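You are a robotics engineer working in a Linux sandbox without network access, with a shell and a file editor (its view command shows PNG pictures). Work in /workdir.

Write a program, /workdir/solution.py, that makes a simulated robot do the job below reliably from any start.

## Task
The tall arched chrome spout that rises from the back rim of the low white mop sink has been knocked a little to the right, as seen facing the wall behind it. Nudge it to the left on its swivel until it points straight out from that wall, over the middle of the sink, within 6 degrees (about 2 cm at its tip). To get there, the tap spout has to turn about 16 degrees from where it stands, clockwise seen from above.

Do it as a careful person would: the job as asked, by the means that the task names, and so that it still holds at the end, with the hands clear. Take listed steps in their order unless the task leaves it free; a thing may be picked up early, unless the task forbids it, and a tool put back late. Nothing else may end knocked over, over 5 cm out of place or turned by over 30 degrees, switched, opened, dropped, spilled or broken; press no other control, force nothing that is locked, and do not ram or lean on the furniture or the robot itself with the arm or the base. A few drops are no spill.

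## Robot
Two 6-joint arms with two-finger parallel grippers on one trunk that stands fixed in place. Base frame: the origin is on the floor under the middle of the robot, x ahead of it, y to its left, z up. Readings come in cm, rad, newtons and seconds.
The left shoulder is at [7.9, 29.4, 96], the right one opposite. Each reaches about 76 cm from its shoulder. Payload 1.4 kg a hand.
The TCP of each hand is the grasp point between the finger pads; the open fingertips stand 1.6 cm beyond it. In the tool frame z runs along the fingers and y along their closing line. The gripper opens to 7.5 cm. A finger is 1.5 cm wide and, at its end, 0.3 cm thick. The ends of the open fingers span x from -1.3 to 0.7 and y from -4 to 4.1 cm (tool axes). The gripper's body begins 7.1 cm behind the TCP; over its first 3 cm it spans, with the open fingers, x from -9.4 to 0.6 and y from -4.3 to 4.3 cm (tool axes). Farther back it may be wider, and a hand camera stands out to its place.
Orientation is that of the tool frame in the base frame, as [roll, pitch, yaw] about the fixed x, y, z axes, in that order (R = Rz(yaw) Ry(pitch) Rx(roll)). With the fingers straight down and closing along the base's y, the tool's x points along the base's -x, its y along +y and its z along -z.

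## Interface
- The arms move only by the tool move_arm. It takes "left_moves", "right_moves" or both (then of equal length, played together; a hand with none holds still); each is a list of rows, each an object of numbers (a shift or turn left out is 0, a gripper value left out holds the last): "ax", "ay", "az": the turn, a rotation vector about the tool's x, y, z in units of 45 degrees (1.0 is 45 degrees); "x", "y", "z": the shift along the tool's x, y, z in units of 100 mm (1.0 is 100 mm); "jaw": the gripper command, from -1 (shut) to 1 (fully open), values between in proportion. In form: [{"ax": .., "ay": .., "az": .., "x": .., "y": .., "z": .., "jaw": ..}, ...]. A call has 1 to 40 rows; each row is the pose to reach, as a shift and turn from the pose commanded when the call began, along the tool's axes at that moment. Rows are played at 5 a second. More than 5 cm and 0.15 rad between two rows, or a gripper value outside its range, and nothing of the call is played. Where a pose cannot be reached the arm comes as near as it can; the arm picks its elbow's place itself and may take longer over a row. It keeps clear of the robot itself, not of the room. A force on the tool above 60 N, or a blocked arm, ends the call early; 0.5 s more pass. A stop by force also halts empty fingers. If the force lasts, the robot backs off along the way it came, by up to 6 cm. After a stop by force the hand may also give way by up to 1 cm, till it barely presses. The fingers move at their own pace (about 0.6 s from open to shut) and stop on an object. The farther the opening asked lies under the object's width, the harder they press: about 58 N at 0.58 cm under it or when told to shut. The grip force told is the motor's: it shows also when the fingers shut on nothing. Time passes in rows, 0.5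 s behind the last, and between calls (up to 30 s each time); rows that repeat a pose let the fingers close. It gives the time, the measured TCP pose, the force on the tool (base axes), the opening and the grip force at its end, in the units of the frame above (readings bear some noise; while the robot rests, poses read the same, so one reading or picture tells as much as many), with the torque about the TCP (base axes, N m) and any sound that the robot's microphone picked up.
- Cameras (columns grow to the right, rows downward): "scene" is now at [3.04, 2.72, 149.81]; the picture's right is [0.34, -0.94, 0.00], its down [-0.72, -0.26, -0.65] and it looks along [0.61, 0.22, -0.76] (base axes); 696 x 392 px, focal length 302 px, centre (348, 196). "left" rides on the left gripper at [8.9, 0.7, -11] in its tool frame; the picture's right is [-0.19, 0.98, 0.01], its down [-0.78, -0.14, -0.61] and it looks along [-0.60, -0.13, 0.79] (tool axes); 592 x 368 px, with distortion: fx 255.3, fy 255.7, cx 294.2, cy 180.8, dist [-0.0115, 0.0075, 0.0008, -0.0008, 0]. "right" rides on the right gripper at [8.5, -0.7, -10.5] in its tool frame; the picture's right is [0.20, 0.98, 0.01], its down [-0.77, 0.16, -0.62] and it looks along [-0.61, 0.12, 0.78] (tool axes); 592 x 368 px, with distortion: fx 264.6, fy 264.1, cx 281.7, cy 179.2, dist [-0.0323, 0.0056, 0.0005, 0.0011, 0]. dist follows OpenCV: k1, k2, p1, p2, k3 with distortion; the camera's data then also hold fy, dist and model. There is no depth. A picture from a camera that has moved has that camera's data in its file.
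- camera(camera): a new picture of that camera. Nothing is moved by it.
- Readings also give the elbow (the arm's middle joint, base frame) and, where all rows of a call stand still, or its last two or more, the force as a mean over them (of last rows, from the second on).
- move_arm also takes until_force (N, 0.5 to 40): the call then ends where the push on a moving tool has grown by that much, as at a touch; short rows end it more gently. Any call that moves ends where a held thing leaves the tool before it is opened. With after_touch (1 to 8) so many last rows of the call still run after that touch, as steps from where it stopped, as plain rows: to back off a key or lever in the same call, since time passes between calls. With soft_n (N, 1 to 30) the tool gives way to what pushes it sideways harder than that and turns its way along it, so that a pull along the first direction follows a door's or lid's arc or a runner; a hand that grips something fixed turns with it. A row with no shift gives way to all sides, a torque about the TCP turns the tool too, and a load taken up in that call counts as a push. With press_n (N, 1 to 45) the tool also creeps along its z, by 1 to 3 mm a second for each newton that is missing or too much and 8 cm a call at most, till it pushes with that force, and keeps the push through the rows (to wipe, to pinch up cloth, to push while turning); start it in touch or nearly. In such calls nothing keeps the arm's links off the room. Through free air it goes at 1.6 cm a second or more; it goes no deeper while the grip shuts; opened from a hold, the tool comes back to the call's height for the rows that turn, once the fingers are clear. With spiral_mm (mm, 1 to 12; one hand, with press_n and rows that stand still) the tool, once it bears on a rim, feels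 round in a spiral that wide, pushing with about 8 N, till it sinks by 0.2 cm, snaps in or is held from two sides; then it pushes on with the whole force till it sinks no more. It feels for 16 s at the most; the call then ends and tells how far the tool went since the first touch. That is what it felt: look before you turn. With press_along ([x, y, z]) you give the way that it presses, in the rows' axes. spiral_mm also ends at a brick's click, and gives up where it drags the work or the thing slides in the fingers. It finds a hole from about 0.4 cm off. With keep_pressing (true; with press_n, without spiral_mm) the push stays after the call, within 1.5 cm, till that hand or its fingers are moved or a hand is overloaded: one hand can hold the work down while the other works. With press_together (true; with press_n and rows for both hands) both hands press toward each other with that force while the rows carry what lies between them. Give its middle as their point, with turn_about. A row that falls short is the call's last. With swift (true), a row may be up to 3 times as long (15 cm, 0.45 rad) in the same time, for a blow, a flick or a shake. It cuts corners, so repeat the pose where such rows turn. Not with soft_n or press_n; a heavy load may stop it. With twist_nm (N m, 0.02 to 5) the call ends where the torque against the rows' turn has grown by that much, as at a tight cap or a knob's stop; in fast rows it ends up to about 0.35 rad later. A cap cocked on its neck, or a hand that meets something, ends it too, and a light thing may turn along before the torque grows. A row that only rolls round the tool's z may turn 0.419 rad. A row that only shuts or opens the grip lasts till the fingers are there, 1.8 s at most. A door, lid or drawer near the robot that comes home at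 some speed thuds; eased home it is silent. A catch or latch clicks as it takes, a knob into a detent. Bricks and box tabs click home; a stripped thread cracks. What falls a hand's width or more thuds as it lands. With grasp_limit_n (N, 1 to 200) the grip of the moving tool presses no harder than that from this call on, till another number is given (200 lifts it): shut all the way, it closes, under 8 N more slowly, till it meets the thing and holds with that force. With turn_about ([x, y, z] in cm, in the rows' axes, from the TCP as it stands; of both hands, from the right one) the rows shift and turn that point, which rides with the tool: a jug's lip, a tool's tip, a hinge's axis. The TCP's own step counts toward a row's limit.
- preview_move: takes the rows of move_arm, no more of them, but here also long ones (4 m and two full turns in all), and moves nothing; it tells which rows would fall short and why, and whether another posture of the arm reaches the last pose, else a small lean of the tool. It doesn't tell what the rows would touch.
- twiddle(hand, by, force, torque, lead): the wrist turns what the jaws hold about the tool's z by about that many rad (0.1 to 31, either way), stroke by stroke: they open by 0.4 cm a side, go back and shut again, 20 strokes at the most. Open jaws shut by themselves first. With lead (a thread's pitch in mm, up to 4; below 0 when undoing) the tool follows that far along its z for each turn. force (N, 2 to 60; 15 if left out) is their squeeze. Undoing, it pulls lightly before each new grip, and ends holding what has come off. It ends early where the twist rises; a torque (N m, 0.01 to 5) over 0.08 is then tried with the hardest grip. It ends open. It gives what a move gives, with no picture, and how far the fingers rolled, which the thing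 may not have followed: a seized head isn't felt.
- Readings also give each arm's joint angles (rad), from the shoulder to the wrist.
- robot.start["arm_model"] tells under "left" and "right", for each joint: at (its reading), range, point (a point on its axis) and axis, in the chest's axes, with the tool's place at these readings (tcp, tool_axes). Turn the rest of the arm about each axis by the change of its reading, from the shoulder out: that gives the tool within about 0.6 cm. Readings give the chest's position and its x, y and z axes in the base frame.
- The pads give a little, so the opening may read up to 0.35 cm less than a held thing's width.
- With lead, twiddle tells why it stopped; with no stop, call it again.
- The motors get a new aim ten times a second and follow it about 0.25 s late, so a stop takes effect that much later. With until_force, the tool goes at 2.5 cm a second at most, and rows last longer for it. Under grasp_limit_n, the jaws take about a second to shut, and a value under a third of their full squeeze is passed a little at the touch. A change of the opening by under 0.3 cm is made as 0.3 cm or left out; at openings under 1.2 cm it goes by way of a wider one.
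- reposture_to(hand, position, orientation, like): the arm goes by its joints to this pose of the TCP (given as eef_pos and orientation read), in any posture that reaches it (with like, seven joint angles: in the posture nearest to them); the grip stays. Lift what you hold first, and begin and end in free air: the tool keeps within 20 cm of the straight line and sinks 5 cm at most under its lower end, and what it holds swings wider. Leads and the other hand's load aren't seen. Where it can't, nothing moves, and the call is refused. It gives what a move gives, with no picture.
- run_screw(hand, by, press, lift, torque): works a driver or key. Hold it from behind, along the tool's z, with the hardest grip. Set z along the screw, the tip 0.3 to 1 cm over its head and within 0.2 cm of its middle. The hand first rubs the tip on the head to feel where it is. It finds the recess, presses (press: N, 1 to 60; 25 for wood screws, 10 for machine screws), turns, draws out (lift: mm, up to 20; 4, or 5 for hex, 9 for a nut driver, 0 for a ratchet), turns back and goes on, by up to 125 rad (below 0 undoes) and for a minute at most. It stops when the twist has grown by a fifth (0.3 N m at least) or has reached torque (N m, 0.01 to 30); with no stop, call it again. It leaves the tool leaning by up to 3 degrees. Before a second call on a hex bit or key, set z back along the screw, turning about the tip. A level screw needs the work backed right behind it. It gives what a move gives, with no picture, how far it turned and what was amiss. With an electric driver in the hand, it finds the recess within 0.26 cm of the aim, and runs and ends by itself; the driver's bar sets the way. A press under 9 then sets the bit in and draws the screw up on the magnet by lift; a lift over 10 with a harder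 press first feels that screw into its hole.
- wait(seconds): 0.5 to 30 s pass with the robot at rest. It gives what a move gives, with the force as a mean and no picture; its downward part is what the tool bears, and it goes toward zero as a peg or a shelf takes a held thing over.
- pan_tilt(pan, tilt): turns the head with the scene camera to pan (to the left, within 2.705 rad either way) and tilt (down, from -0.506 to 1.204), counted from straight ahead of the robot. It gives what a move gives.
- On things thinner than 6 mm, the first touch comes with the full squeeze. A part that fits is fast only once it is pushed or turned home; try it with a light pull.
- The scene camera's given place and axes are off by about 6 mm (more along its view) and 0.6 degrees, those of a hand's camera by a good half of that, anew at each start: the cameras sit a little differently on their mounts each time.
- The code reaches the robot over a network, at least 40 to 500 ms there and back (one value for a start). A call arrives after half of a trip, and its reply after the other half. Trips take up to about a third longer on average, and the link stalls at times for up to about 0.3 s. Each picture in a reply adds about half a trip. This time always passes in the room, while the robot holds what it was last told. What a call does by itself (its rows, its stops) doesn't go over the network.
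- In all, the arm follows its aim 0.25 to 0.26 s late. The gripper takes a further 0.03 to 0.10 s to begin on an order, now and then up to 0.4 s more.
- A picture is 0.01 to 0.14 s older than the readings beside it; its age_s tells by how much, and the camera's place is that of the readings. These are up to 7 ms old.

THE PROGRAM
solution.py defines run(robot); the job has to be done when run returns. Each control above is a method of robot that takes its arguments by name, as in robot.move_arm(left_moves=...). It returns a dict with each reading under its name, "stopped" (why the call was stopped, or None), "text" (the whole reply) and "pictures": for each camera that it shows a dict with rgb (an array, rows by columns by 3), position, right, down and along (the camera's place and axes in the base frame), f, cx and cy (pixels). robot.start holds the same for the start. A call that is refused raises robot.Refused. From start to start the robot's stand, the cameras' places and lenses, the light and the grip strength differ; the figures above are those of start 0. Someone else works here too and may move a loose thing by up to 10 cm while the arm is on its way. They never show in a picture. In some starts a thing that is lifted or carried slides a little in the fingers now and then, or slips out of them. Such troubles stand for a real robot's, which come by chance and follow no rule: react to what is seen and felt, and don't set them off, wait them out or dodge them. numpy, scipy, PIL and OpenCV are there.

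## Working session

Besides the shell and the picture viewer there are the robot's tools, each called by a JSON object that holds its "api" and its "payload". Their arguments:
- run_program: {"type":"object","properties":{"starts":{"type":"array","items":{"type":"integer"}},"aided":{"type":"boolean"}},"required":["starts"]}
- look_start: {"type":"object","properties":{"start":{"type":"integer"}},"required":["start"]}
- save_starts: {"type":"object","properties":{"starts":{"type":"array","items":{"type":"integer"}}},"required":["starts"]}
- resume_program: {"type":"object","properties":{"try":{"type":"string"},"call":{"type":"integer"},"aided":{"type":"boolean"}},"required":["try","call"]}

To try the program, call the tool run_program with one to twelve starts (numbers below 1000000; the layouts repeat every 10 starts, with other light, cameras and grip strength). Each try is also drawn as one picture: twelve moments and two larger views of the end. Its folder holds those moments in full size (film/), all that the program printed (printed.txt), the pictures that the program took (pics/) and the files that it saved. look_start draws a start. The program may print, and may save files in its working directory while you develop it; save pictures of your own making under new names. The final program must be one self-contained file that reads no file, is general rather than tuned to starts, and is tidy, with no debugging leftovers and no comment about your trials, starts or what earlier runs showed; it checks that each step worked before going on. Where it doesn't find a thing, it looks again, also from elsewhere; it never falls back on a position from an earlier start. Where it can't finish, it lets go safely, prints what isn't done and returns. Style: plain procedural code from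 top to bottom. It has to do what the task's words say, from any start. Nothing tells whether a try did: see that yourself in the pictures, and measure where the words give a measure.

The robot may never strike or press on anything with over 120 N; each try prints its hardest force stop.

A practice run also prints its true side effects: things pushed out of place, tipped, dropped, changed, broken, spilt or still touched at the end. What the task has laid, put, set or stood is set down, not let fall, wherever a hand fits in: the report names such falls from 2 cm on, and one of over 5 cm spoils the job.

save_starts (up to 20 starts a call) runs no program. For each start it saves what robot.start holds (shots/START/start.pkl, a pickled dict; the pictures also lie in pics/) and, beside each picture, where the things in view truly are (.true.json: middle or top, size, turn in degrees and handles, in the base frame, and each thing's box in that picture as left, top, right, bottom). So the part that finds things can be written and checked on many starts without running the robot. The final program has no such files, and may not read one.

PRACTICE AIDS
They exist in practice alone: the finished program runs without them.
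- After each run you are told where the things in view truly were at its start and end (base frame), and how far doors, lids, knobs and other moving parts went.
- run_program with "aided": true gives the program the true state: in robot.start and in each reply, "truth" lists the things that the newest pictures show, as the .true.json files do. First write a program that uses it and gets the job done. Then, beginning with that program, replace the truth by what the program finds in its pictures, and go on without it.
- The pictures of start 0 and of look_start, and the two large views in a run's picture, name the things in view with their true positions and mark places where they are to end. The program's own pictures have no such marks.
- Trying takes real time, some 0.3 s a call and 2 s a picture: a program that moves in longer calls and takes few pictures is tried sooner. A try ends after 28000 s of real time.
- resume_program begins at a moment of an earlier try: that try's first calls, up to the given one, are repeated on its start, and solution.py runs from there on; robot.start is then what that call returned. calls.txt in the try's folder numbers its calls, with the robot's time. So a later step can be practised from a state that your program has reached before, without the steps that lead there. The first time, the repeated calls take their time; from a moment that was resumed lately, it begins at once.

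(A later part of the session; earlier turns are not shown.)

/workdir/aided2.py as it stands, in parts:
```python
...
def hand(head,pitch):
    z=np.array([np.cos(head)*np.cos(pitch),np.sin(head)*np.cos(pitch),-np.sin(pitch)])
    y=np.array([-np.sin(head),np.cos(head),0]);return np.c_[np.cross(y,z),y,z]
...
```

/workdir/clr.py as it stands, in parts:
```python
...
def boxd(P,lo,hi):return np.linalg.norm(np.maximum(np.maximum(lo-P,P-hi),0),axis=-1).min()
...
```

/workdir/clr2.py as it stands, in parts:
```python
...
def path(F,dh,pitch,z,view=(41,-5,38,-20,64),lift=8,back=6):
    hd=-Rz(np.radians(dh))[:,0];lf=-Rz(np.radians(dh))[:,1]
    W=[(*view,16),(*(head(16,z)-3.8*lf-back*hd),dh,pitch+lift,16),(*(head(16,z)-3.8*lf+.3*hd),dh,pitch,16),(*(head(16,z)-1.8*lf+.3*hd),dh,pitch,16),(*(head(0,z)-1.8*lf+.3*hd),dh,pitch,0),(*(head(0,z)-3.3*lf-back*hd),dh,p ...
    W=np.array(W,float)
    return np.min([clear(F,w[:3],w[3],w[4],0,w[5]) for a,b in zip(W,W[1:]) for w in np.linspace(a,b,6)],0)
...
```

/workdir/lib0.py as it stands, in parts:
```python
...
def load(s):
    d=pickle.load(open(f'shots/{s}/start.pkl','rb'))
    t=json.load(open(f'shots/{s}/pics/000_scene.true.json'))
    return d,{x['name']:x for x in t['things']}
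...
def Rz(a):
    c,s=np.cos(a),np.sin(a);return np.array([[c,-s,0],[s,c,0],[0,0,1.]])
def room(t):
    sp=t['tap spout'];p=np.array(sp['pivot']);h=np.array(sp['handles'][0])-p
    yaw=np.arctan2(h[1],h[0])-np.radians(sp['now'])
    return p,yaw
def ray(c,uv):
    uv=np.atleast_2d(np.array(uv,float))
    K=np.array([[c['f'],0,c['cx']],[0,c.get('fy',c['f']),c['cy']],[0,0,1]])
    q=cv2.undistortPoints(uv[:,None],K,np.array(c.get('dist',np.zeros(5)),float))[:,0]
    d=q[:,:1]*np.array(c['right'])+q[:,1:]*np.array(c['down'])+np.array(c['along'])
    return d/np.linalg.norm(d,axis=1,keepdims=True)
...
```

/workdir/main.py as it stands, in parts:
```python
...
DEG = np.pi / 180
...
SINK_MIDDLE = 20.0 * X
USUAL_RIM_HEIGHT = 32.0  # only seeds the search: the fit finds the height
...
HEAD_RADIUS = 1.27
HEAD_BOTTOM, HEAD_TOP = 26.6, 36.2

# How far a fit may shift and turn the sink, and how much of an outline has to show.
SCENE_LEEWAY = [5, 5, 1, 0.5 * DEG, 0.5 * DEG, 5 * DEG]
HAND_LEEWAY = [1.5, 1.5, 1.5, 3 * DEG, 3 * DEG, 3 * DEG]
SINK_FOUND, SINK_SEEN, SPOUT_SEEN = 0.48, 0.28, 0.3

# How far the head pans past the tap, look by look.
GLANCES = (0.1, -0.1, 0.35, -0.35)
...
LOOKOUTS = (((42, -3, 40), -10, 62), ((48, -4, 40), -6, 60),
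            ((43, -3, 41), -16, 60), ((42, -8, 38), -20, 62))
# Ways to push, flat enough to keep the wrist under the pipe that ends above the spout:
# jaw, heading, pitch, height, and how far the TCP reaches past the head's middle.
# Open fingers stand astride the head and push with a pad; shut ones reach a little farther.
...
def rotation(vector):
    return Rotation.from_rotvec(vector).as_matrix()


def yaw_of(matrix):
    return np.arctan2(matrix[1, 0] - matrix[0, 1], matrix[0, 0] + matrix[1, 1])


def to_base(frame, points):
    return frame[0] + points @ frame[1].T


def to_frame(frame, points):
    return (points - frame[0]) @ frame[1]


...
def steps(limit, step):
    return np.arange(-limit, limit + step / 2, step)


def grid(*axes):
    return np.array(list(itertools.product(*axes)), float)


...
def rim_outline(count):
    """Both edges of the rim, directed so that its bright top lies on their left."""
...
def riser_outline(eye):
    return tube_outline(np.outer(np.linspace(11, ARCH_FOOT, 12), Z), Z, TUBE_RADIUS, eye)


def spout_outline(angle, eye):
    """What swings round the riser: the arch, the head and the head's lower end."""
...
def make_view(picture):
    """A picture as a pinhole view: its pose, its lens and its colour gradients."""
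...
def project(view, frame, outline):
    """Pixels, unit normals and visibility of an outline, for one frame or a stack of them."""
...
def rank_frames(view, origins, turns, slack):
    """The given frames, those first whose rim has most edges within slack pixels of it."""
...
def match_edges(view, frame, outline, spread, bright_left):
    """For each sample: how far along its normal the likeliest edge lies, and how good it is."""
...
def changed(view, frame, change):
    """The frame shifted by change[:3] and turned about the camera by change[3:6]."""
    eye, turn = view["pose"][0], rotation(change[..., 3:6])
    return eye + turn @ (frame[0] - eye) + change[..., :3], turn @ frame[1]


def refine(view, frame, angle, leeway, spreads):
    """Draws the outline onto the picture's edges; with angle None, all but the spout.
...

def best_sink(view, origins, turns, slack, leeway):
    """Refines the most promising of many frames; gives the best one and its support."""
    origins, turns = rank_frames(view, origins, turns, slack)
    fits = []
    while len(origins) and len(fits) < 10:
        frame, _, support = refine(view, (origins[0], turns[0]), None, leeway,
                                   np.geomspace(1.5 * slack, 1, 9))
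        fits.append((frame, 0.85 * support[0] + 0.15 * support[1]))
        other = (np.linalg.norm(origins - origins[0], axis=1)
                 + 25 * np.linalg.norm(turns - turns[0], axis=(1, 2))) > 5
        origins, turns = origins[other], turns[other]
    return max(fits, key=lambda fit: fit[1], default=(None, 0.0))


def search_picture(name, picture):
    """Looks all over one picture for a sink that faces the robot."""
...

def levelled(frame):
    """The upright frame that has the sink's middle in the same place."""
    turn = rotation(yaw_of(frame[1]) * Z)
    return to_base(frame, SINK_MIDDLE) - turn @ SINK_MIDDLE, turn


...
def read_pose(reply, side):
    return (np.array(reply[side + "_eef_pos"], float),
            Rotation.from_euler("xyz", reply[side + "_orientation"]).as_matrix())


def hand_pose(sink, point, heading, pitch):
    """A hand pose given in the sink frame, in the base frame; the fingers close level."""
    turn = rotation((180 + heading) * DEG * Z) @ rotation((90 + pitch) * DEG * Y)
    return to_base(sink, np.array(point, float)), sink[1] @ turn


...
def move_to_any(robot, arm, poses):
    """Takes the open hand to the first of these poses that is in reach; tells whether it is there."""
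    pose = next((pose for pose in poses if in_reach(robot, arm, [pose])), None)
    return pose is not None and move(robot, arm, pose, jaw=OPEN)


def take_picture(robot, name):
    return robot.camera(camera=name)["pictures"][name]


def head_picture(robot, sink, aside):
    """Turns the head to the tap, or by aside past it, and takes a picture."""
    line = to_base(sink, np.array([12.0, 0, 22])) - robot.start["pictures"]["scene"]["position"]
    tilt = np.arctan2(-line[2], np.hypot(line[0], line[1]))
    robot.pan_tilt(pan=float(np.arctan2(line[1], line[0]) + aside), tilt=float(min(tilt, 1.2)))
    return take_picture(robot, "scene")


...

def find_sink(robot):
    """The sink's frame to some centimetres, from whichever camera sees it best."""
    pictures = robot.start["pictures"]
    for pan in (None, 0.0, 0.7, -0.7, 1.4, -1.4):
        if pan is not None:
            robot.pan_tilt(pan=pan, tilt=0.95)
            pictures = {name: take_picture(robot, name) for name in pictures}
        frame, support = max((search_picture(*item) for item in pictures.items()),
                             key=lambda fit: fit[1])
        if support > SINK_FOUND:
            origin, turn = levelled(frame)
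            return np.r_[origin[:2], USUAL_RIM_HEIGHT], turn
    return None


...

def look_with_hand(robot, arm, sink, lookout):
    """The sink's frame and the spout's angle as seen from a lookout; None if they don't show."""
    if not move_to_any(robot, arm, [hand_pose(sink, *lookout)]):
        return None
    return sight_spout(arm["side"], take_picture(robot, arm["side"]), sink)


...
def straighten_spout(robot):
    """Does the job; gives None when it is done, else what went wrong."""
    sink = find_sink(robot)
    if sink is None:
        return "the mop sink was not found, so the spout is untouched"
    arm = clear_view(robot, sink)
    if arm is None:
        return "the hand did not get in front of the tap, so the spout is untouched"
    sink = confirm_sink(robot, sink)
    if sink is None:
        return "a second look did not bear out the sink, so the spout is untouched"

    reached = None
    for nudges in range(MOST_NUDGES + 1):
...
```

```bash
cd /workdir && cat > t3.py <<'EOF'
import os
os.environ['OMP_NUM_THREADS']='1';os.environ['OPENBLAS_NUM_THREADS']='1'
import sys,pickle,json,glob
from main import *
import lib0
from multiprocessing import Pool
cv2.setNumThreads(1)
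np.set_printoptions(precision=1,suppress=True,linewidth=200)
def job(s):
    d=pickle.load(open(f'shots/{s}/start.pkl','rb'))
    p,y=lib0.room(lib0.load(s%10)[1]);T=(p-[0,0,9],lib0.Rz(y))
    out=[]
    for n,pic in d['pictures'].items():
        f,sup=search_picture(n,pic);v=make_view(pic)
        eye=to_frame(f,v['pose'][0]);rim=rim_outline(16)
        q=match_edges(v,f,rim,1,True)[1];seen=project(v,f,rim)[2].mean()
        ri=match_edges(v,f,riser_outline(eye),1,False)[1].mean()
        sp=max(match_edges(v,f,spout_outline(a,eye),1 if n=='scene' else 2,False)[1].mean() for a in steps(45,.5)*DEG)
        f=levelled(f)
        err=np.linalg.norm((to_base(f,SINK_MIDDLE)-to_base(T,SINK_MIDDLE))[:2])
        out.append((sup,n,'ok ' if err<7 and abs(yaw_of(T[1].T@f[1]))<8*DEG else 'BAD',seen,q.mean()/seen,ri,sp))
    return s,sorted(out,reverse=True),to_frame(T,np.array(d['left_eef_pos']))
S=sorted(int(x) for x in os.listdir('shots') if int(x)%10 in(5,6))
with Pool() as P:
    for s,o,h in P.imap(job,S):
        print('%3d'%s,' | '.join('%.2f %-5s %s seen %.2f q %.2f ri %.2f sp %.2f'%x for x in o),h)
EOF
time python t3.py
```

```text
  5 0.66 right ok  seen 0.91 q 0.69 ri 0.81 sp 0.62 | 0.53 left  ok  seen 0.84 q 0.72 ri 0.20 sp 0.41 | 0.29 scene BAD seen 1.00 q 0.28 ri 0.41 sp 0.46 [34.5 15.6 49.4]
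  6 0.71 left  ok  seen 1.00 q 0.75 ri 0.50 sp 0.45 | 0.51 right ok  seen 0.79 q 0.64 ri 0.52 sp 0.72 | 0.41 scene ok  seen 1.00 q 0.37 ri 0.60 sp 0.76 [41.3 -8.8 59.6]
 15 0.74 right ok  seen 1.00 q 0.74 ri 0.78 sp 0.81 | 0.43 left  ok  seen 0.69 q 0.66 ri 0.27 sp 0.61 | 0.37 scene ok  seen 1.00 q 0.35 ri 0.49 sp 0.58 [30.7  9.6 54.9]
 16 0.74 left  ok  seen 1.00 q 0.76 ri 0.61 sp 0.48 | 0.68 right ok  seen 0.98 q 0.71 ri 0.62 sp 0.56 | 0.37 scene ok  seen 1.00 q 0.34 ri 0.57 sp 0.70 [41.3 -8.6 53.6]
 45 0.67 right ok  seen 0.95 q 0.69 ri 0.71 sp 0.67 | 0.37 scene ok  seen 1.00 q 0.38 ri 0.34 sp 0.60 | 0.29 left  BAD seen 0.93 q 0.32 ri 0.34 sp 0.44 [31.7 16.2 60.1]
 46 0.60 right ok  seen 0.80 q 0.69 ri 0.85 sp 0.79 | 0.46 left  ok  seen 0.72 q 0.68 ri 0.31 sp 0.66 | 0.36 scene ok  seen 1.00 q 0.34 ri 0.45 sp 0.63 [29.5 13.5 55.9]
 55 0.65 right ok  seen 0.93 q 0.67 ri 0.83 sp 0.77 | 0.45 left  ok  seen 0.69 q 0.67 ri 0.38 sp 0.50 | 0.27 scene BAD seen 1.00 q 0.29 ri 0.12 sp 0.45 [36.  17.3 53.3]
 56 0.69 right ok  seen 1.00 q 0.70 ri 0.60 sp 0.75 | 0.35 left  ok  seen 0.59 q 0.55 ri 0.50 sp 0.70 | 0.31 scene ok  seen 1.00 q 0.31 ri 0.34 sp 0.67 [24.9 14.9 58.2]
 65 0.72 left  ok  seen 1.00 q 0.72 ri 0.69 sp 0.45 | 0.66 right ok  seen 0.98 q 0.68 ri 0.66 sp 0.79 | 0.42 scene ok  seen 1.00 q 0.40 ri 0.55 sp 0.74 [ 44.5 -11.3  51.8]
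 66 0.58 right ok  seen 0.79 q 0.70 ri 0.72 sp 0.68 | 0.54 left  ok  seen 0.78 q 0.69 ri 0.56 sp 0.42 | 0.39 scene BAD seen 1.00 q 0.41 ri 0.33 sp 0.38 [41.1 -8.7 56.5]
 75 0.62 right ok  seen 0.89 q 0.65 ri 0.83 sp 0.78 | 0.33 left  BAD seen 1.00 q 0.34 ri 0.25 sp 0.33 | 0.25 scene BAD seen 1.00 q 0.28 ri 0.19 sp 0.41 [38.6 14.6 53. ]
 76 0.63 right ok  seen 0.89 q 0.69 ri 0.74 sp 0.50 | 0.32 scene BAD seen 1.00 q 0.33 ri 0.33 sp 0.39 | 0.23 left  BAD seen 0.96 q 0.21 ri 0.40 sp 0.42 [23.1 13.3 57.3]
 85 0.46 right ok  seen 0.72 q 0.62 ri 0.54 sp 0.68 | 0.41 scene ok  seen 1.00 q 0.38 ri 0.63 sp 0.81 | 0.27 left  BAD seen 1.00 q 0.24 ri 0.47 sp 0.44 [27.5  5.7 56.8]
 86 0.72 left  ok  seen 1.00 q 0.73 ri 0.67 sp 0.45 | 0.45 right ok  seen 0.73 q 0.63 ri 0.42 sp 0.79 | 0.37 scene BAD seen 1.00 q 0.38 ri 0.31 sp 0.47 [41.2 -8.5 50.8]
 95 0.68 left  ok  seen 1.00 q 0.71 ri 0.57 sp 0.44 | 0.48 right ok  seen 0.78 q 0.61 ri 0.47 sp 0.58 | 0.43 scene ok  seen 1.00 q 0.40 ri 0.56 sp 0.76 [ 44.7 -11.3  50.2]
 96 0.63 right ok  seen 0.86 q 0.70 ri 0.82 sp 0.60 | 0.37 left  ok  seen 0.66 q 0.56 ri 0.41 sp 0.50 | 0.34 scene BAD seen 1.00 q 0.40 ri 0.05 sp 0.22 [32.4 13.6 53.9]
105 0.70 left  ok  seen 1.00 q 0.73 ri 0.55 sp 0.48 | 0.63 right ok  seen 1.00 q 0.67 ri 0.39 sp 0.77 | 0.40 scene ok  seen 1.00 q 0.37 ri 0.56 sp 0.74 [ 44.8 -11.3  60.5]
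106 0.53 right ok  seen 0.75 q 0.64 ri 0.79 sp 0.81 | 0.37 scene BAD seen 1.00 q 0.38 ri 0.37 sp 0.39 | 0.33 left  ok  seen 0.59 q 0.55 ri 0.34 sp 0.63 [29.8 15.6 57.8]
115 0.74 left  ok  seen 1.00 q 0.76 ri 0.65 sp 0.46 | 0.44 scene ok  seen 1.00 q 0.40 ri 0.69 sp 0.73 | 0.41 right ok  seen 0.69 q 0.59 ri 0.41 sp 0.71 [ 44.6 -11.1  51.8]
116 0.68 left  ok  seen 0.95 q 0.74 ri 0.53 sp 0.50 | 0.65 right ok  seen 0.98 q 0.70 ri 0.45 sp 0.65 | 0.38 scene ok  seen 1.00 q 0.35 ri 0.55 sp 0.72 [41.2 -8.3 54.1]
125 0.72 left  ok  seen 1.00 q 0.74 ri 0.59 sp 0.42 | 0.72 right ok  seen 1.00 q 0.74 ri 0.61 sp 0.69 | 0.42 scene ok  seen 1.00 q 0.39 ri 0.56 sp 0.74 [ 44.6 -11.4  52.6]
126 0.76 left  ok  seen 1.00 q 0.77 ri 0.72 sp 0.47 | 0.39 scene ok  seen 1.00 q 0.37 ri 0.58 sp 0.71 | 0.36 right BAD seen 1.00 q 0.40 ri 0.20 sp 0.32 [41.3 -8.5 53.2]
135 0.65 left  ok  seen 0.88 q 0.72 ri 0.72 sp 0.61 | 0.40 scene ok  seen 1.00 q 0.36 ri 0.70 sp 0.77 | 0.40 right ok  seen 0.60 q 0.57 ri 0.71 sp 0.68 [32.1  6.3 52.7]
136 0.71 left  ok  seen 1.00 q 0.73 ri 0.58 sp 0.54 | 0.41 scene ok  seen 1.00 q 0.37 ri 0.62 sp 0.73 | 0.41 right ok  seen 0.70 q 0.59 ri 0.38 sp 0.67 [41.3 -8.8 57.8]
145 0.71 left  ok  seen 1.00 q 0.73 ri 0.60 sp 0.48 | 0.69 right ok  seen 1.00 q 0.72 ri 0.53 sp 0.79 | 0.39 scene ok  seen 1.00 q 0.36 ri 0.51 sp 0.74 [ 44.7 -11.2  51.8]
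146 0.73 left  ok  seen 1.00 q 0.76 ri 0.56 sp 0.44 | 0.58 right ok  seen 0.84 q 0.65 ri 0.75 sp 0.49 | 0.40 scene ok  seen 1.00 q 0.37 ri 0.56 sp 0.81 [41.3 -8.7 55.1]
155 0.71 left  ok  seen 1.00 q 0.74 ri 0.55 sp 0.40 | 0.46 right ok  seen 0.70 q 0.59 ri 0.69 sp 0.41 | 0.41 scene ok  seen 1.00 q 0.39 ri 0.56 sp 0.79 [ 44.8 -11.4  59.6]
156 0.55 right ok  seen 0.75 q 0.67 ri 0.84 sp 0.24 | 0.44 left  ok  seen 0.67 q 0.64 ri 0.49 sp 0.74 | 0.42 scene ok  seen 1.00 q 0.38 ri 0.67 sp 0.76 [28.1  9.  59.4]
165 0.64 right ok  seen 0.89 q 0.68 ri 0.86 sp 0.77 | 0.61 left  ok  seen 1.00 q 0.63 ri 0.50 sp 0.47 | 0.32 scene BAD seen 1.00 q 0.31 ri 0.39 sp 0.43 [37.4 16.  55.5]
166 0.73 left  ok  seen 0.98 q 0.73 ri 0.82 sp 0.44 | 0.44 right ok  seen 0.66 q 0.64 ri 0.57 sp 0.33 | 0.39 scene ok  seen 1.00 q 0.35 ri 0.56 sp 0.70 [41.3 -8.7 50.5]
175 0.44 left  ok  seen 0.70 q 0.65 ri 0.35 sp 0.71 | 0.42 scene ok  seen 1.00 q 0.38 ri 0.64 sp 0.74 | 0.40 right ok  seen 0.58 q 0.57 ri 0.82 sp 0.24 [27.8 10.3 59.7]
176 0.73 right ok  seen 1.00 q 0.74 ri 0.72 sp 0.72 | 0.65 left  ok  seen 0.86 q 0.74 ri 0.74 sp 0.42 | 0.38 scene ok  seen 1.00 q 0.37 ri 0.43 sp 0.77 [41.1 -8.6 52.1]
185 0.67 right ok  seen 0.92 q 0.69 ri 0.88 sp 0.78 | 0.37 scene ok  seen 1.00 q 0.38 ri 0.31 sp 0.69 | 0.29 left  ok  seen 0.55 q 0.55 ri 0.24 sp 0.64 [26.1 12.4 56.3]
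186 0.61 left  ok  seen 0.88 q 0.71 ri 0.58 sp 0.51 | 0.49 right ok  seen 0.77 q 0.62 ri 0.57 sp 0.44 | 0.41 scene ok  seen 1.00 q 0.36 ri 0.67 sp 0.66 [41.2 -8.2 56.2]
195 0.72 right ok  seen 1.00 q 0.70 ri 0.85 sp 0.79 | 0.34 left  ok  seen 0.62 q 0.58 ri 0.28 sp 0.51 | 0.33 scene BAD seen 1.00 q 0.32 ri 0.42 sp 0.40 [34.4 16.8 57.6]
196 0.73 left  ok  seen 1.00 q 0.73 ri 0.70 sp 0.43 | 0.72 right ok  seen 1.00 q 0.73 ri 0.60 sp 0.73 | 0.39 scene ok  seen 1.00 q 0.36 ri 0.55 sp 0.73 [41.1 -8.8 53.6]
205 0.68 left  ok  seen 1.00 q 0.67 ri 0.69 sp 0.52 | 0.48 right ok  seen 0.79 q 0.61 ri 0.47 sp 0.46 | 0.41 scene ok  seen 1.00 q 0.37 ri 0.66 sp 0.66 [ 44.6 -11.4  50.5]
206 0.68 left  ok  seen 1.00 q 0.73 ri 0.45 sp 0.38 | 0.67 right ok  seen 0.93 q 0.72 ri 0.70 sp 0.65 | 0.39 scene ok  seen 1.00 q 0.35 ri 0.61 sp 0.72 [41.2 -8.5 52.2]
215 0.68 right ok  seen 0.98 q 0.69 ri 0.69 sp 0.70 | 0.51 left  ok  seen 0.84 q 0.66 ri 0.27 sp 0.42 | 0.25 scene BAD seen 1.00 q 0.28 ri 0.19 sp 0.40 [36.  17.4 54.8]
216 0.70 left  ok  seen 1.00 q 0.75 ri 0.43 sp 0.39 | 0.51 right ok  seen 0.75 q 0.64 ri 0.63 sp 0.74 | 0.40 scene ok  seen 1.00 q 0.38 ri 0.50 sp 0.84 [41.2 -8.6 59.3]
225 0.77 right ok  seen 1.00 q 0.75 ri 0.87 sp 0.68 | 0.63 left  ok  seen 0.96 q 0.72 ri 0.27 sp 0.44 | 0.29 scene BAD seen 1.00 q 0.28 ri 0.41 sp 0.48 [36.6 16.4 58.1]
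226 0.72 left  ok  seen 1.00 q 0.72 ri 0.73 sp 0.43 | 0.51 right ok  seen 0.84 q 0.65 ri 0.39 sp 0.71 | 0.40 scene ok  seen 1.00 q 0.36 ri 0.62 sp 0.69 [40.9 -9.4 51.2]
235 0.62 left  ok  seen 1.00 q 0.70 ri 0.18 sp 0.38 | 0.56 right ok  seen 0.83 q 0.64 ri 0.77 sp 0.62 | 0.33 scene BAD seen 1.00 q 0.32 ri 0.38 sp 0.35 [36.1 17.3 53.9]
236 0.46 right ok  seen 0.70 q 0.59 ri 0.70 sp 0.73 | 0.46 left  ok  seen 0.70 q 0.65 ri 0.46 sp 0.40 | 0.41 scene ok  seen 1.00 q 0.37 ri 0.60 sp 0.80 [41.3 -8.6 60.2]
245 0.71 right ok  seen 0.97 q 0.71 ri 0.81 sp 0.75 | 0.49 left  ok  seen 0.72 q 0.65 ri 0.62 sp 0.66 | 0.33 scene BAD seen 1.00 q 0.32 ri 0.40 sp 0.38 [28.1  7.7 53.5]
246 0.59 left  ok  seen 0.80 q 0.71 ri 0.72 sp 0.47 | 0.44 scene ok  seen 1.00 q 0.39 ri 0.71 sp 0.74 | 0.34 right ok  seen 0.55 q 0.58 ri 0.43 sp 0.26 [41.2 -8.5 51.8]
255 0.73 right ok  seen 1.00 q 0.72 ri 0.83 sp 0.79 | 0.53 left  ok  seen 0.82 q 0.69 ri 0.28 sp 0.60 | 0.33 scene ok  seen 1.00 q 0.31 ri 0.54 sp 0.32 [35.6 17.2 59.5]
256 0.61 right ok  seen 0.86 q 0.68 ri 0.76 sp 0.57 | 0.38 left  ok  seen 0.63 q 0.61 ri 0.34 sp 0.48 | 0.31 scene BAD seen 1.00 q 0.31 ri 0.34 sp 0.37 [36.6 17.6 57.7]
265 0.48 left  ok  seen 0.94 q 0.54 ri 0.32 sp 0.40 | 0.48 right ok  seen 0.69 q 0.59 ri 0.88 sp 0.44 | 0.31 scene BAD seen 1.00 q 0.30 ri 0.39 sp 0.38 [37.6 16.  50.3]
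266 0.66 right ok  seen 0.95 q 0.70 ri 0.60 sp 0.54 | 0.46 left  ok  seen 0.69 q 0.62 ri 0.68 sp 0.40 | 0.36 scene BAD seen 1.00 q 0.39 ri 0.18 sp 0.40 [40.9 -9.1 50. ]
275 0.53 right ok  seen 0.74 q 0.64 ri 0.83 sp 0.71 | 0.34 scene ok  seen 1.00 q 0.35 ri 0.31 sp 0.66 | 0.28 left  BAD seen 0.95 q 0.31 ri 0.21 sp 0.36 [30.9 15.7 59.4]
276 0.66 right ok  seen 0.94 q 0.73 ri 0.44 sp 0.66 | 0.56 left  ok  seen 0.73 q 0.72 ri 0.77 sp 0.43 | 0.45 scene ok  seen 1.00 q 0.43 ri 0.58 sp 0.76 [40.8 -8.9 50.9]
285 0.68 left  ok  seen 1.00 q 0.69 ri 0.66 sp 0.48 | 0.66 right ok  seen 0.98 q 0.70 ri 0.53 sp 0.74 | 0.41 scene ok  seen 1.00 q 0.39 ri 0.54 sp 0.71 [ 44.7 -11.   51.5]
286 0.55 left  ok  seen 0.74 q 0.72 ri 0.67 sp 0.47 | 0.40 scene ok  seen 1.00 q 0.37 ri 0.55 sp 0.72 | 0.40 right ok  seen 0.59 q 0.61 ri 0.59 sp 0.51 [41.1 -8.4 53.3]
295 0.73 left  ok  seen 1.00 q 0.75 ri 0.57 sp 0.51 | 0.67 right ok  seen 1.00 q 0.69 ri 0.57 sp 0.79 | 0.43 scene ok  seen 1.00 q 0.41 ri 0.52 sp 0.73 [ 44.8 -11.5  59.3]
296 0.39 right ok  seen 0.59 q 0.59 ri 0.64 sp 0.15 | 0.39 left  ok  seen 0.64 q 0.61 ri 0.38 sp 0.61 | 0.30 scene BAD seen 1.00 q 0.29 ri 0.36 sp 0.43 [27.7 13.3 55.2]
real	1m41.594s
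user	3m13.392s
sys	0m2.417s
```

```bash
cd /workdir && cp main.py main_v3.py && python - <<'EOF'
s=open('main.py').read()
a=s.index('def best_sink');b=s.index('def levelled')
s=s[:a]+'''def fit_sinks(view, origins, turns, slack, leeway):
    """Refines the most promising of many frames; gives each with its support, the best first."""
    origins, turns = rank_frames(view, origins, turns, slack)
    fits = []
    while len(origins) and len(fits) < 10:
        frame, _, support = refine(view, (origins[0], turns[0]), None, leeway,
                                   np.geomspace(1.5 * slack, 1, 9))
        fits.append((frame, 0.85 * support[0] + 0.15 * support[1]))
        other = (np.linalg.norm(origins - origins[0], axis=1)
                 + 25 * np.linalg.norm(turns - turns[0], axis=(1, 2))) > 5
        origins, turns = origins[other], turns[other]
    return sorted(fits, key=lambda fit: -fit[1])


def search_picture(name, picture):
    """Looks all over one picture for a sink that faces the robot.

    Gives the best frame and its support, reckoned on the part that lies in the picture.
    """
    view = make_view(picture)
    middles = grid(np.arange(0, 100, 2.5), steps(100, 2.5), [USUAL_RIM_HEIGHT])
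    upright = np.stack([middles, np.broadcast_to(X, middles.shape)], 1)
    middles = middles[project(view, (np.zeros(3), np.eye(3)), upright)[2]]
    if not len(middles):
        return None, 0.0
    yaws = np.arctan2(-middles[:, 1:2], -middles[:, :1]) + steps(80, 4) * DEG
    turns = rotation(np.outer(yaws, Z))
    origins = np.repeat(middles, yaws.shape[1], axis=0) - turns @ SINK_MIDDLE
    slack, tilt = (4, 0.5 * DEG) if name == "scene" else (8, 3 * DEG)
    frame, support = fit_sinks(view, origins, turns, slack, [10, 10, 1, tilt, tilt, 10 * DEG])[0]
    return frame, support / max(project(view, frame, rim_outline(16))[2].mean(), 0.6)


def sight_spout(name, picture, guess):
    """The sink's frame, close to a guess, and the spout's angle; None if they don't show."""
    view = make_view(picture)
    if name == "scene":
        leeway, slack, spread, needed = SCENE_LEEWAY, 2, 1.0, SPOUT_SEEN_BY_HEAD
        changes = grid(steps(9, 1), steps(9, 1), steps(9, 3) * DEG)
        turns = rotation(np.outer(changes[:, 2], Z)) @ guess[1]
        origins = to_base(guess, SINK_MIDDLE) + changes * [1, 1, 0] - turns @ SINK_MIDDLE
    else:
        leeway, slack, spread, needed = HAND_LEEWAY, 5, 2.0, SPOUT_SEEN_BY_HAND
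        origins, turns = changed(view, guess, grid([0], [0], [0], *[steps(10, 1) * DEG] * 3))
    angles = steps(45, 0.25) * DEG
    for frame, support in fit_sinks(view, origins, turns, slack, leeway):
        if support < SINK_SEEN:
            break
        eye = to_frame(frame, view["pose"][0])
        scores = [match_edges(view, frame, spout_outline(angle, eye), spread, False)[1].mean()
                  for angle in angles]
        frame, angle, supports = refine(view, frame, angles[np.argmax(scores)], leeway,
                                        np.geomspace(1.5 * spread, 1, 8))
        if supports[2] > needed:
            return frame, angle
    return None


'''+s[b:]
s=s.replace('SINK_FOUND, SINK_SEEN, SPOUT_SEEN = 0.48, 0.28, 0.3\n','SINK_FOUND, SINK_SEEN = 0.5, 0.28\nSPOUT_SEEN_BY_HEAD, SPOUT_SEEN_BY_HAND = 0.52, 0.35\n')
open('main.py','w').write(s)
EOF
cat > t4.py <<'EOF'
import os
os.environ['OMP_NUM_THREADS']='1';os.environ['OPENBLAS_NUM_THREADS']='1'
import sys,pickle,glob
from main import *
for d in sorted(glob.glob('runs/00[679]_*')+glob.glob('runs/010_*')):
    if not os.path.exists(d+'/log.pkl'):continue
    o={'scene':[], 'left':[]}
    for e in pickle.load(open(d+'/log.pkl','rb')):
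        if e[0]!='sight' or e[4] is None or (e[1]=='left' and '006' in d):continue
        v=make_view(e[2]);f,a=e[4];lee=SCENE_LEEWAY if e[1]=='scene' else HAND_LEEWAY
        sp=1 if e[1]=='scene' else 2
        _,_,sup=refine(v,f,a,lee,[1])
        eye=to_frame(f,v['pose'][0]);A=steps(45,.5)*DEG
        sc=np.array([match_edges(v,f,spout_outline(x,eye),sp,False)[1].mean() for x in A])
        far=np.abs(A-a)>4*DEG;k=np.argmax(sc*far)
        s2=refine(v,f,A[k],lee,np.geomspace(1.5*sp,1,8))
        o[e[1]].append([.85*sup[0]+.15*sup[1],sup[2],sc.max()-sc[k],-s2[2][2] if abs(s2[1]-a)>2*DEG else 0])
    print(d,*['%s sink %.2f spout %.2f lead %.2f false %.2f |'%(n,*np.min(x,0)) for n,x in o.items() if x])
EOF
python t4.py
```

```text
runs/006_start0 scene sink 0.71 spout 0.69 lead 0.36 false -0.40 |
runs/006_start1 scene sink 0.68 spout 0.73 lead 0.33 false -0.43 |
runs/006_start2 scene sink 0.69 spout 0.76 lead 0.42 false -0.37 |
runs/006_start3 scene sink 0.71 spout 0.69 lead 0.27 false -0.46 |
runs/006_start4 scene sink 0.68 spout 0.79 lead 0.40 false -0.40 |
runs/006_start5 scene sink 0.39 spout 0.69 lead 0.26 false -0.45 |
runs/006_start6 scene sink 0.36 spout 0.78 lead 0.35 false -0.44 |
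runs/006_start7 scene sink 0.63 spout 0.75 lead 0.39 false -0.39 |
runs/006_start8 scene sink 0.70 spout 0.79 lead 0.38 false -0.44 |
runs/006_start9 scene sink 0.70 spout 0.72 lead 0.27 false -0.47 |
runs/007_start20 scene sink 0.67 spout 0.68 lead 0.30 false -0.45 | left sink 0.47 spout 0.57 lead 0.08 false -0.44 |
runs/007_start21 scene sink 0.70 spout 0.78 lead 0.33 false -0.47 | left sink 0.48 spout 0.71 lead 0.22 false -0.50 |
runs/007_start22 scene sink 0.69 spout 0.80 lead 0.39 false -0.41 | left sink 0.44 spout 0.62 lead 0.06 false -0.54 |
runs/007_start23 scene sink 0.70 spout 0.69 lead 0.29 false -0.42 | left sink 0.47 spout 0.70 lead 0.27 false -0.54 |
runs/007_start24 scene sink 0.65 spout 0.77 lead 0.32 false -0.48 | left sink 0.45 spout 0.67 lead 0.13 false -0.58 |
runs/007_start25 scene sink 0.36 spout 0.76 lead 0.35 false -0.44 | left sink 0.31 spout 0.52 lead 0.09 false -0.47 |
runs/007_start26 scene sink 0.37 spout 0.75 lead 0.35 false -0.46 | left sink 0.34 spout 0.60 lead 0.08 false -0.48 |
runs/007_start27 scene sink 0.65 spout 0.75 lead 0.40 false -0.42 | left sink 0.46 spout 0.55 lead 0.11 false -0.56 |
runs/007_start28 scene sink 0.68 spout 0.73 lead 0.37 false -0.39 | left sink 0.46 spout 0.62 lead 0.14 false -0.44 |
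runs/007_start29 scene sink 0.68 spout 0.67 lead 0.34 false -0.43 | left sink 0.47 spout 0.63 lead 0.17 false -0.51 |
runs/007_start35 scene sink 0.40 spout 0.74 lead 0.35 false -0.44 | left sink 0.36 spout 0.56 lead 0.19 false -0.43 |
runs/007_start36 scene sink 0.37 spout 0.74 lead 0.38 false -0.39 | left sink 0.39 spout 0.54 lead 0.12 false -0.44 |
runs/009_start22 scene sink 0.70 spout 0.78 lead 0.38 false -0.43 | left sink 0.46 spout 0.67 lead 0.24 false -0.40 |
runs/009_start24 scene sink 0.66 spout 0.79 lead 0.30 false -0.50 | left sink 0.46 spout 0.67 lead 0.12 false -0.52 |
runs/009_start25 scene sink 0.36 spout 0.76 lead 0.32 false -0.43 | left sink 0.38 spout 0.54 lead 0.07 false -0.45 |
runs/009_start35 scene sink 0.42 spout 0.77 lead 0.36 false -0.42 | left sink 0.36 spout 0.62 lead 0.26 false -0.38 |
runs/009_start36 scene sink 0.39 spout 0.76 lead 0.39 false -0.39 | left sink 0.43 spout 0.55 lead 0.17 false -0.41 |
runs/009_start37 scene sink 0.68 spout 0.77 lead 0.38 false -0.39 | left sink 0.49 spout 0.61 lead 0.13 false -0.43 |
runs/009_start38 scene sink 0.66 spout 0.67 lead 0.23 false -0.44 | left sink 0.42 spout 0.52 lead 0.09 false -0.37 |
runs/009_start5 scene sink 0.39 spout 0.81 lead 0.38 false -0.43 | left sink 0.42 spout 0.65 lead 0.26 false -0.33 |
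runs/010_start12 scene sink 0.69 spout 0.66 lead 0.30 false -0.42 | left sink 0.42 spout 0.66 lead 0.25 false -0.43 |
runs/010_start15 scene sink 0.38 spout 0.62 lead 0.32 false -0.40 | left sink 0.44 spout 0.56 lead 0.06 false -0.52 |
runs/010_start17 scene sink 0.68 spout 0.69 lead 0.24 false -0.47 | left sink 0.49 spout 0.55 lead 0.15 false -0.33 |
runs/010_start18 scene sink 0.69 spout 0.66 lead 0.30 false -0.41 | left sink 0.46 spout 0.69 lead 0.17 false -0.47 |
runs/010_start3 scene sink 0.66 spout 0.60 lead 0.20 false -0.52 |
runs/010_start5 scene sink 0.39 spout 0.83 lead 0.42 false -0.43 | left sink 0.42 spout 0.67 lead 0.28 false -0.40 |
runs/010_start6 scene sink 0.36 spout 0.71 lead 0.33 false -0.46 |
runs/010_start7 scene sink 0.68 spout 0.74 lead 0.40 false -0.39 | left sink 0.45 spout 0.55 lead 0.13 false -0.42 |
runs/010_start8 scene sink 0.71 spout 0.77 lead 0.36 false -0.42 | left sink 0.44 spout 0.61 lead 0.15 false -0.43 |
runs/010_start9 left sink 0.47 spout 0.51 lead 0.03 false -0.51 |
```

```bash
cd /workdir && python - <<'EOF'
s=open('main.py').read()
s=s.replace('SPOUT_SEEN_BY_HEAD, SPOUT_SEEN_BY_HAND = 0.52, 0.35','SPOUT_SEEN_BY_HEAD, SPOUT_SEEN_BY_HAND = 0.5, 0.4')
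s=s.replace('''HEAD_BOTTOM, HEAD_TOP = 26.6, 36.2
''','''HEAD_BOTTOM, HEAD_TOP = 26.6, 36.2
ABOVE_PIPE = 62.0  # a TCP this high passes over the doser's pipe, which ends above the spout
''')
s=s.replace("under the pipe that ends above the spout:\n# jaw","under the doser's pipe:\n# jaw")
a=s.index('def find_sink');b=s.index('def look_with_hand')
s=s[:a]+'''def find_sink(robot, arms):
    """The sink's frame to some centimetres, from whichever camera sees it best.

    If none does, the hands draw back to look more steeply down, and the head looks around.
    """
    pictures = robot.start["pictures"]
    for look, pan in enumerate((None, 0.0, 0.7, -0.7, 1.4, -1.4)):
        if look == 1:
            for arm in arms:
                steeper = arm["at"][1] @ rotation(14 * DEG * Y)
                move_to_any(robot, arm, [(to_base(arm["at"], back * X - 3 * Z), steeper)
                                         for back in (6, 4)])
        if look:
            robot.pan_tilt(pan=pan, tilt=0.95)
            pictures = {name: take_picture(robot, name) for name in pictures}
        frame, support = max((search_picture(*item) for item in pictures.items()),
                             key=lambda fit: fit[1])
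        if support > SINK_FOUND:
            origin, turn = levelled(frame)
            return np.r_[origin[:2], USUAL_RIM_HEIGHT], turn
    return None


def clear_view(robot, arms, sink):
    """Takes both hands out of the head camera's way; gives the arm that faces the tap."""
    def shoulder_y(arm):
        point = robot.start["arm_model"][arm["side"]]["point"][0]
        return to_frame(sink, np.add(point, robot.start["chest position"]))[1]

    worker, idle = sorted(arms, key=lambda arm: abs(shoulder_y(arm)))
    x, y, z = to_frame(sink, idle["at"][0])
    slide_to_any(robot, idle, sink, [(max(x, 25), np.copysign(aside, shoulder_y(idle)), z)
                                     for aside in (50, 47, 44, 40) if aside > abs(y) + 3])
    # Up and away from the wall first, since the hand may stand right beside the pipe.
    x, y, z = to_frame(sink, worker["at"][0])
    if x < 43 and not slide_to_any(robot, worker, sink,
                                   [(max(x, out), y, ABOVE_PIPE) for out in (37, 34, 31, x)]):
        return None
    x, y, z = to_frame(sink, worker["aim"][0])
    poses = [hand_pose(sink, (max(x, 43), aside, z), -5, 78) for aside in (-4, 0, -8)]
    return worker if move_to_any(robot, worker, poses) else None


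def confirm_sink(robot, sink):
    """The sink's frame as the head camera, whose place is known best, sees it with its tap."""
    for aside in GLANCES[::-1]:
        sight = sight_spout("scene", head_picture(robot, sink, aside), sink)
        if sight is not None:
            return levelled(sight[0])
    return None


'''+s[b:]
s=s.replace("for aside in GLANCES[::-1]:","for aside in (0.0,) + GLANCES:")
s=s.replace('''def take_picture(robot, name):''','''def slide_to_any(robot, arm, sink, points):
    """The same for points in the sink frame, without turning the hand."""
    return move_to_any(robot, arm, [(to_base(sink, np.array(point)), arm["at"][1])
                                    for point in points])


def take_picture(robot, name):''')
s=s.replace('''    sink = find_sink(robot)
''','''    arms = [{"side": side, "aim": read_pose(robot.start, side), "at": read_pose(robot.start, side)}
            for side in ("left", "right")]
    sink = find_sink(robot, arms)
''').replace("arm = clear_view(robot, sink)","arm = clear_view(robot, arms, sink)")
open('main.py','w').write(s)
EOF
cat > clr8.py <<'EOF'
from clr import *
import pickle,os
import main as M
np.set_printoptions(precision=1,suppress=True,linewidth=200)
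d=pickle.load(open('shots/76/start.pkl','rb'));p,y=frame(6);F=(p,Rz(y));c=d['pictures']['scene']
e=M.to_frame(F,np.array(c['position']));r=ray(c,[[667,69],[571,110]])@F[1]
back=e+r[0]*(-4.9-e[0])/r[0][0];print('shelf back',back,'front',e+r[1]*(back[2]-e[2])/r[1][2])
def gap(F,P,T):
    q=(M.to_base(F,tube)-P)@T
    g=[boxd(q,np.array([-9.6,-4.5,-12]),np.array([.6,4.5,-6.5])),boxd(q,np.array([-13.6,-3.3,-20]),np.array([-1,3.3,-13.3]))]
    for u in np.linspace(0,1,9):
        for sg in(1,-1):
            g.append(boxd(q*[1,sg,1],np.array([-1.3-6*u,3.75,1.1-8*u]),np.array([.7-1.5*u,4.1+2.5*u,1.6-8*u])))
    return min(g)-1
def sweep(F,W):
    o=[]
    for a,b in zip(W,W[1:]):
        rv=Rot.from_matrix(a[1].T@b[1]).as_rotvec()
        o+=[gap(F,a[0]+u*(b[0]-a[0]),a[1]@M.rotation(u*rv)) for u in np.linspace(0,1,20)]
    return min(o)
for s in sorted(int(x) for x in os.listdir('shots') if int(x)%10 in(5,6)):
    d=pickle.load(open(f'shots/{s}/start.pkl','rb'));p,y=frame(s%10);F=(p,Rz(y));a=M.read_pose(d,'left');x,y,z=M.to_frame(F,a[0])
    old=sweep(F,[a,M.hand_pose(F,(max(x,43),-4,z),-5,78)])
    new=sweep(F,[a,(M.to_base(F,np.array([max(x,35),y,61.5])),a[1]),M.hand_pose(F,(max(x,41),-4,61.5),-5,78),M.hand_pose(F,*M.LOOKOUTS[0])])
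    if old<4:print(s,np.array([x,y,z]),'start %.1f old %.1f new %.1f'%(gap(F,*a),old,new))
EOF
python clr8.py
```

```text
shelf back [-4.9 33.  99.5] front [19.9 32.9 99.5]
5 [34.5 15.6 49.4] start 3.2 old 1.2 new 3.2
15 [30.7  9.6 54.9] start 0.3 old 0.3 new 0.3
46 [29.5 13.5 55.9] start 2.4 old 1.3 new 2.4
56 [24.9 14.9 58.2] start 3.6 old 1.0 new 3.6
76 [23.1 13.3 57.3] start 1.5 old -0.7 new 1.5
85 [27.5  5.7 56.8] start 2.2 old 2.1 new 2.2
96 [32.4 13.6 53.9] start 2.2 old 1.8 new 2.2
106 [29.8 15.6 57.8] start 5.0 old 3.4 new 5.0
135 [32.1  6.3 52.7] start 1.2 old 1.2 new 1.2
156 [28.1  9.  59.4] start 0.6 old 0.6 new 0.6
175 [27.8 10.3 59.7] start 1.0 old 1.0 new 1.0
185 [26.1 12.4 56.3] start 0.7 old -0.3 new 0.7
245 [28.1  7.7 53.5] start 0.2 old 0.2 new 0.2
265 [37.6 16.  50.3] start 5.5 old 3.5 new 5.5
296 [27.7 13.3 55.2] start 1.5 old -0.2 new 1.5
```

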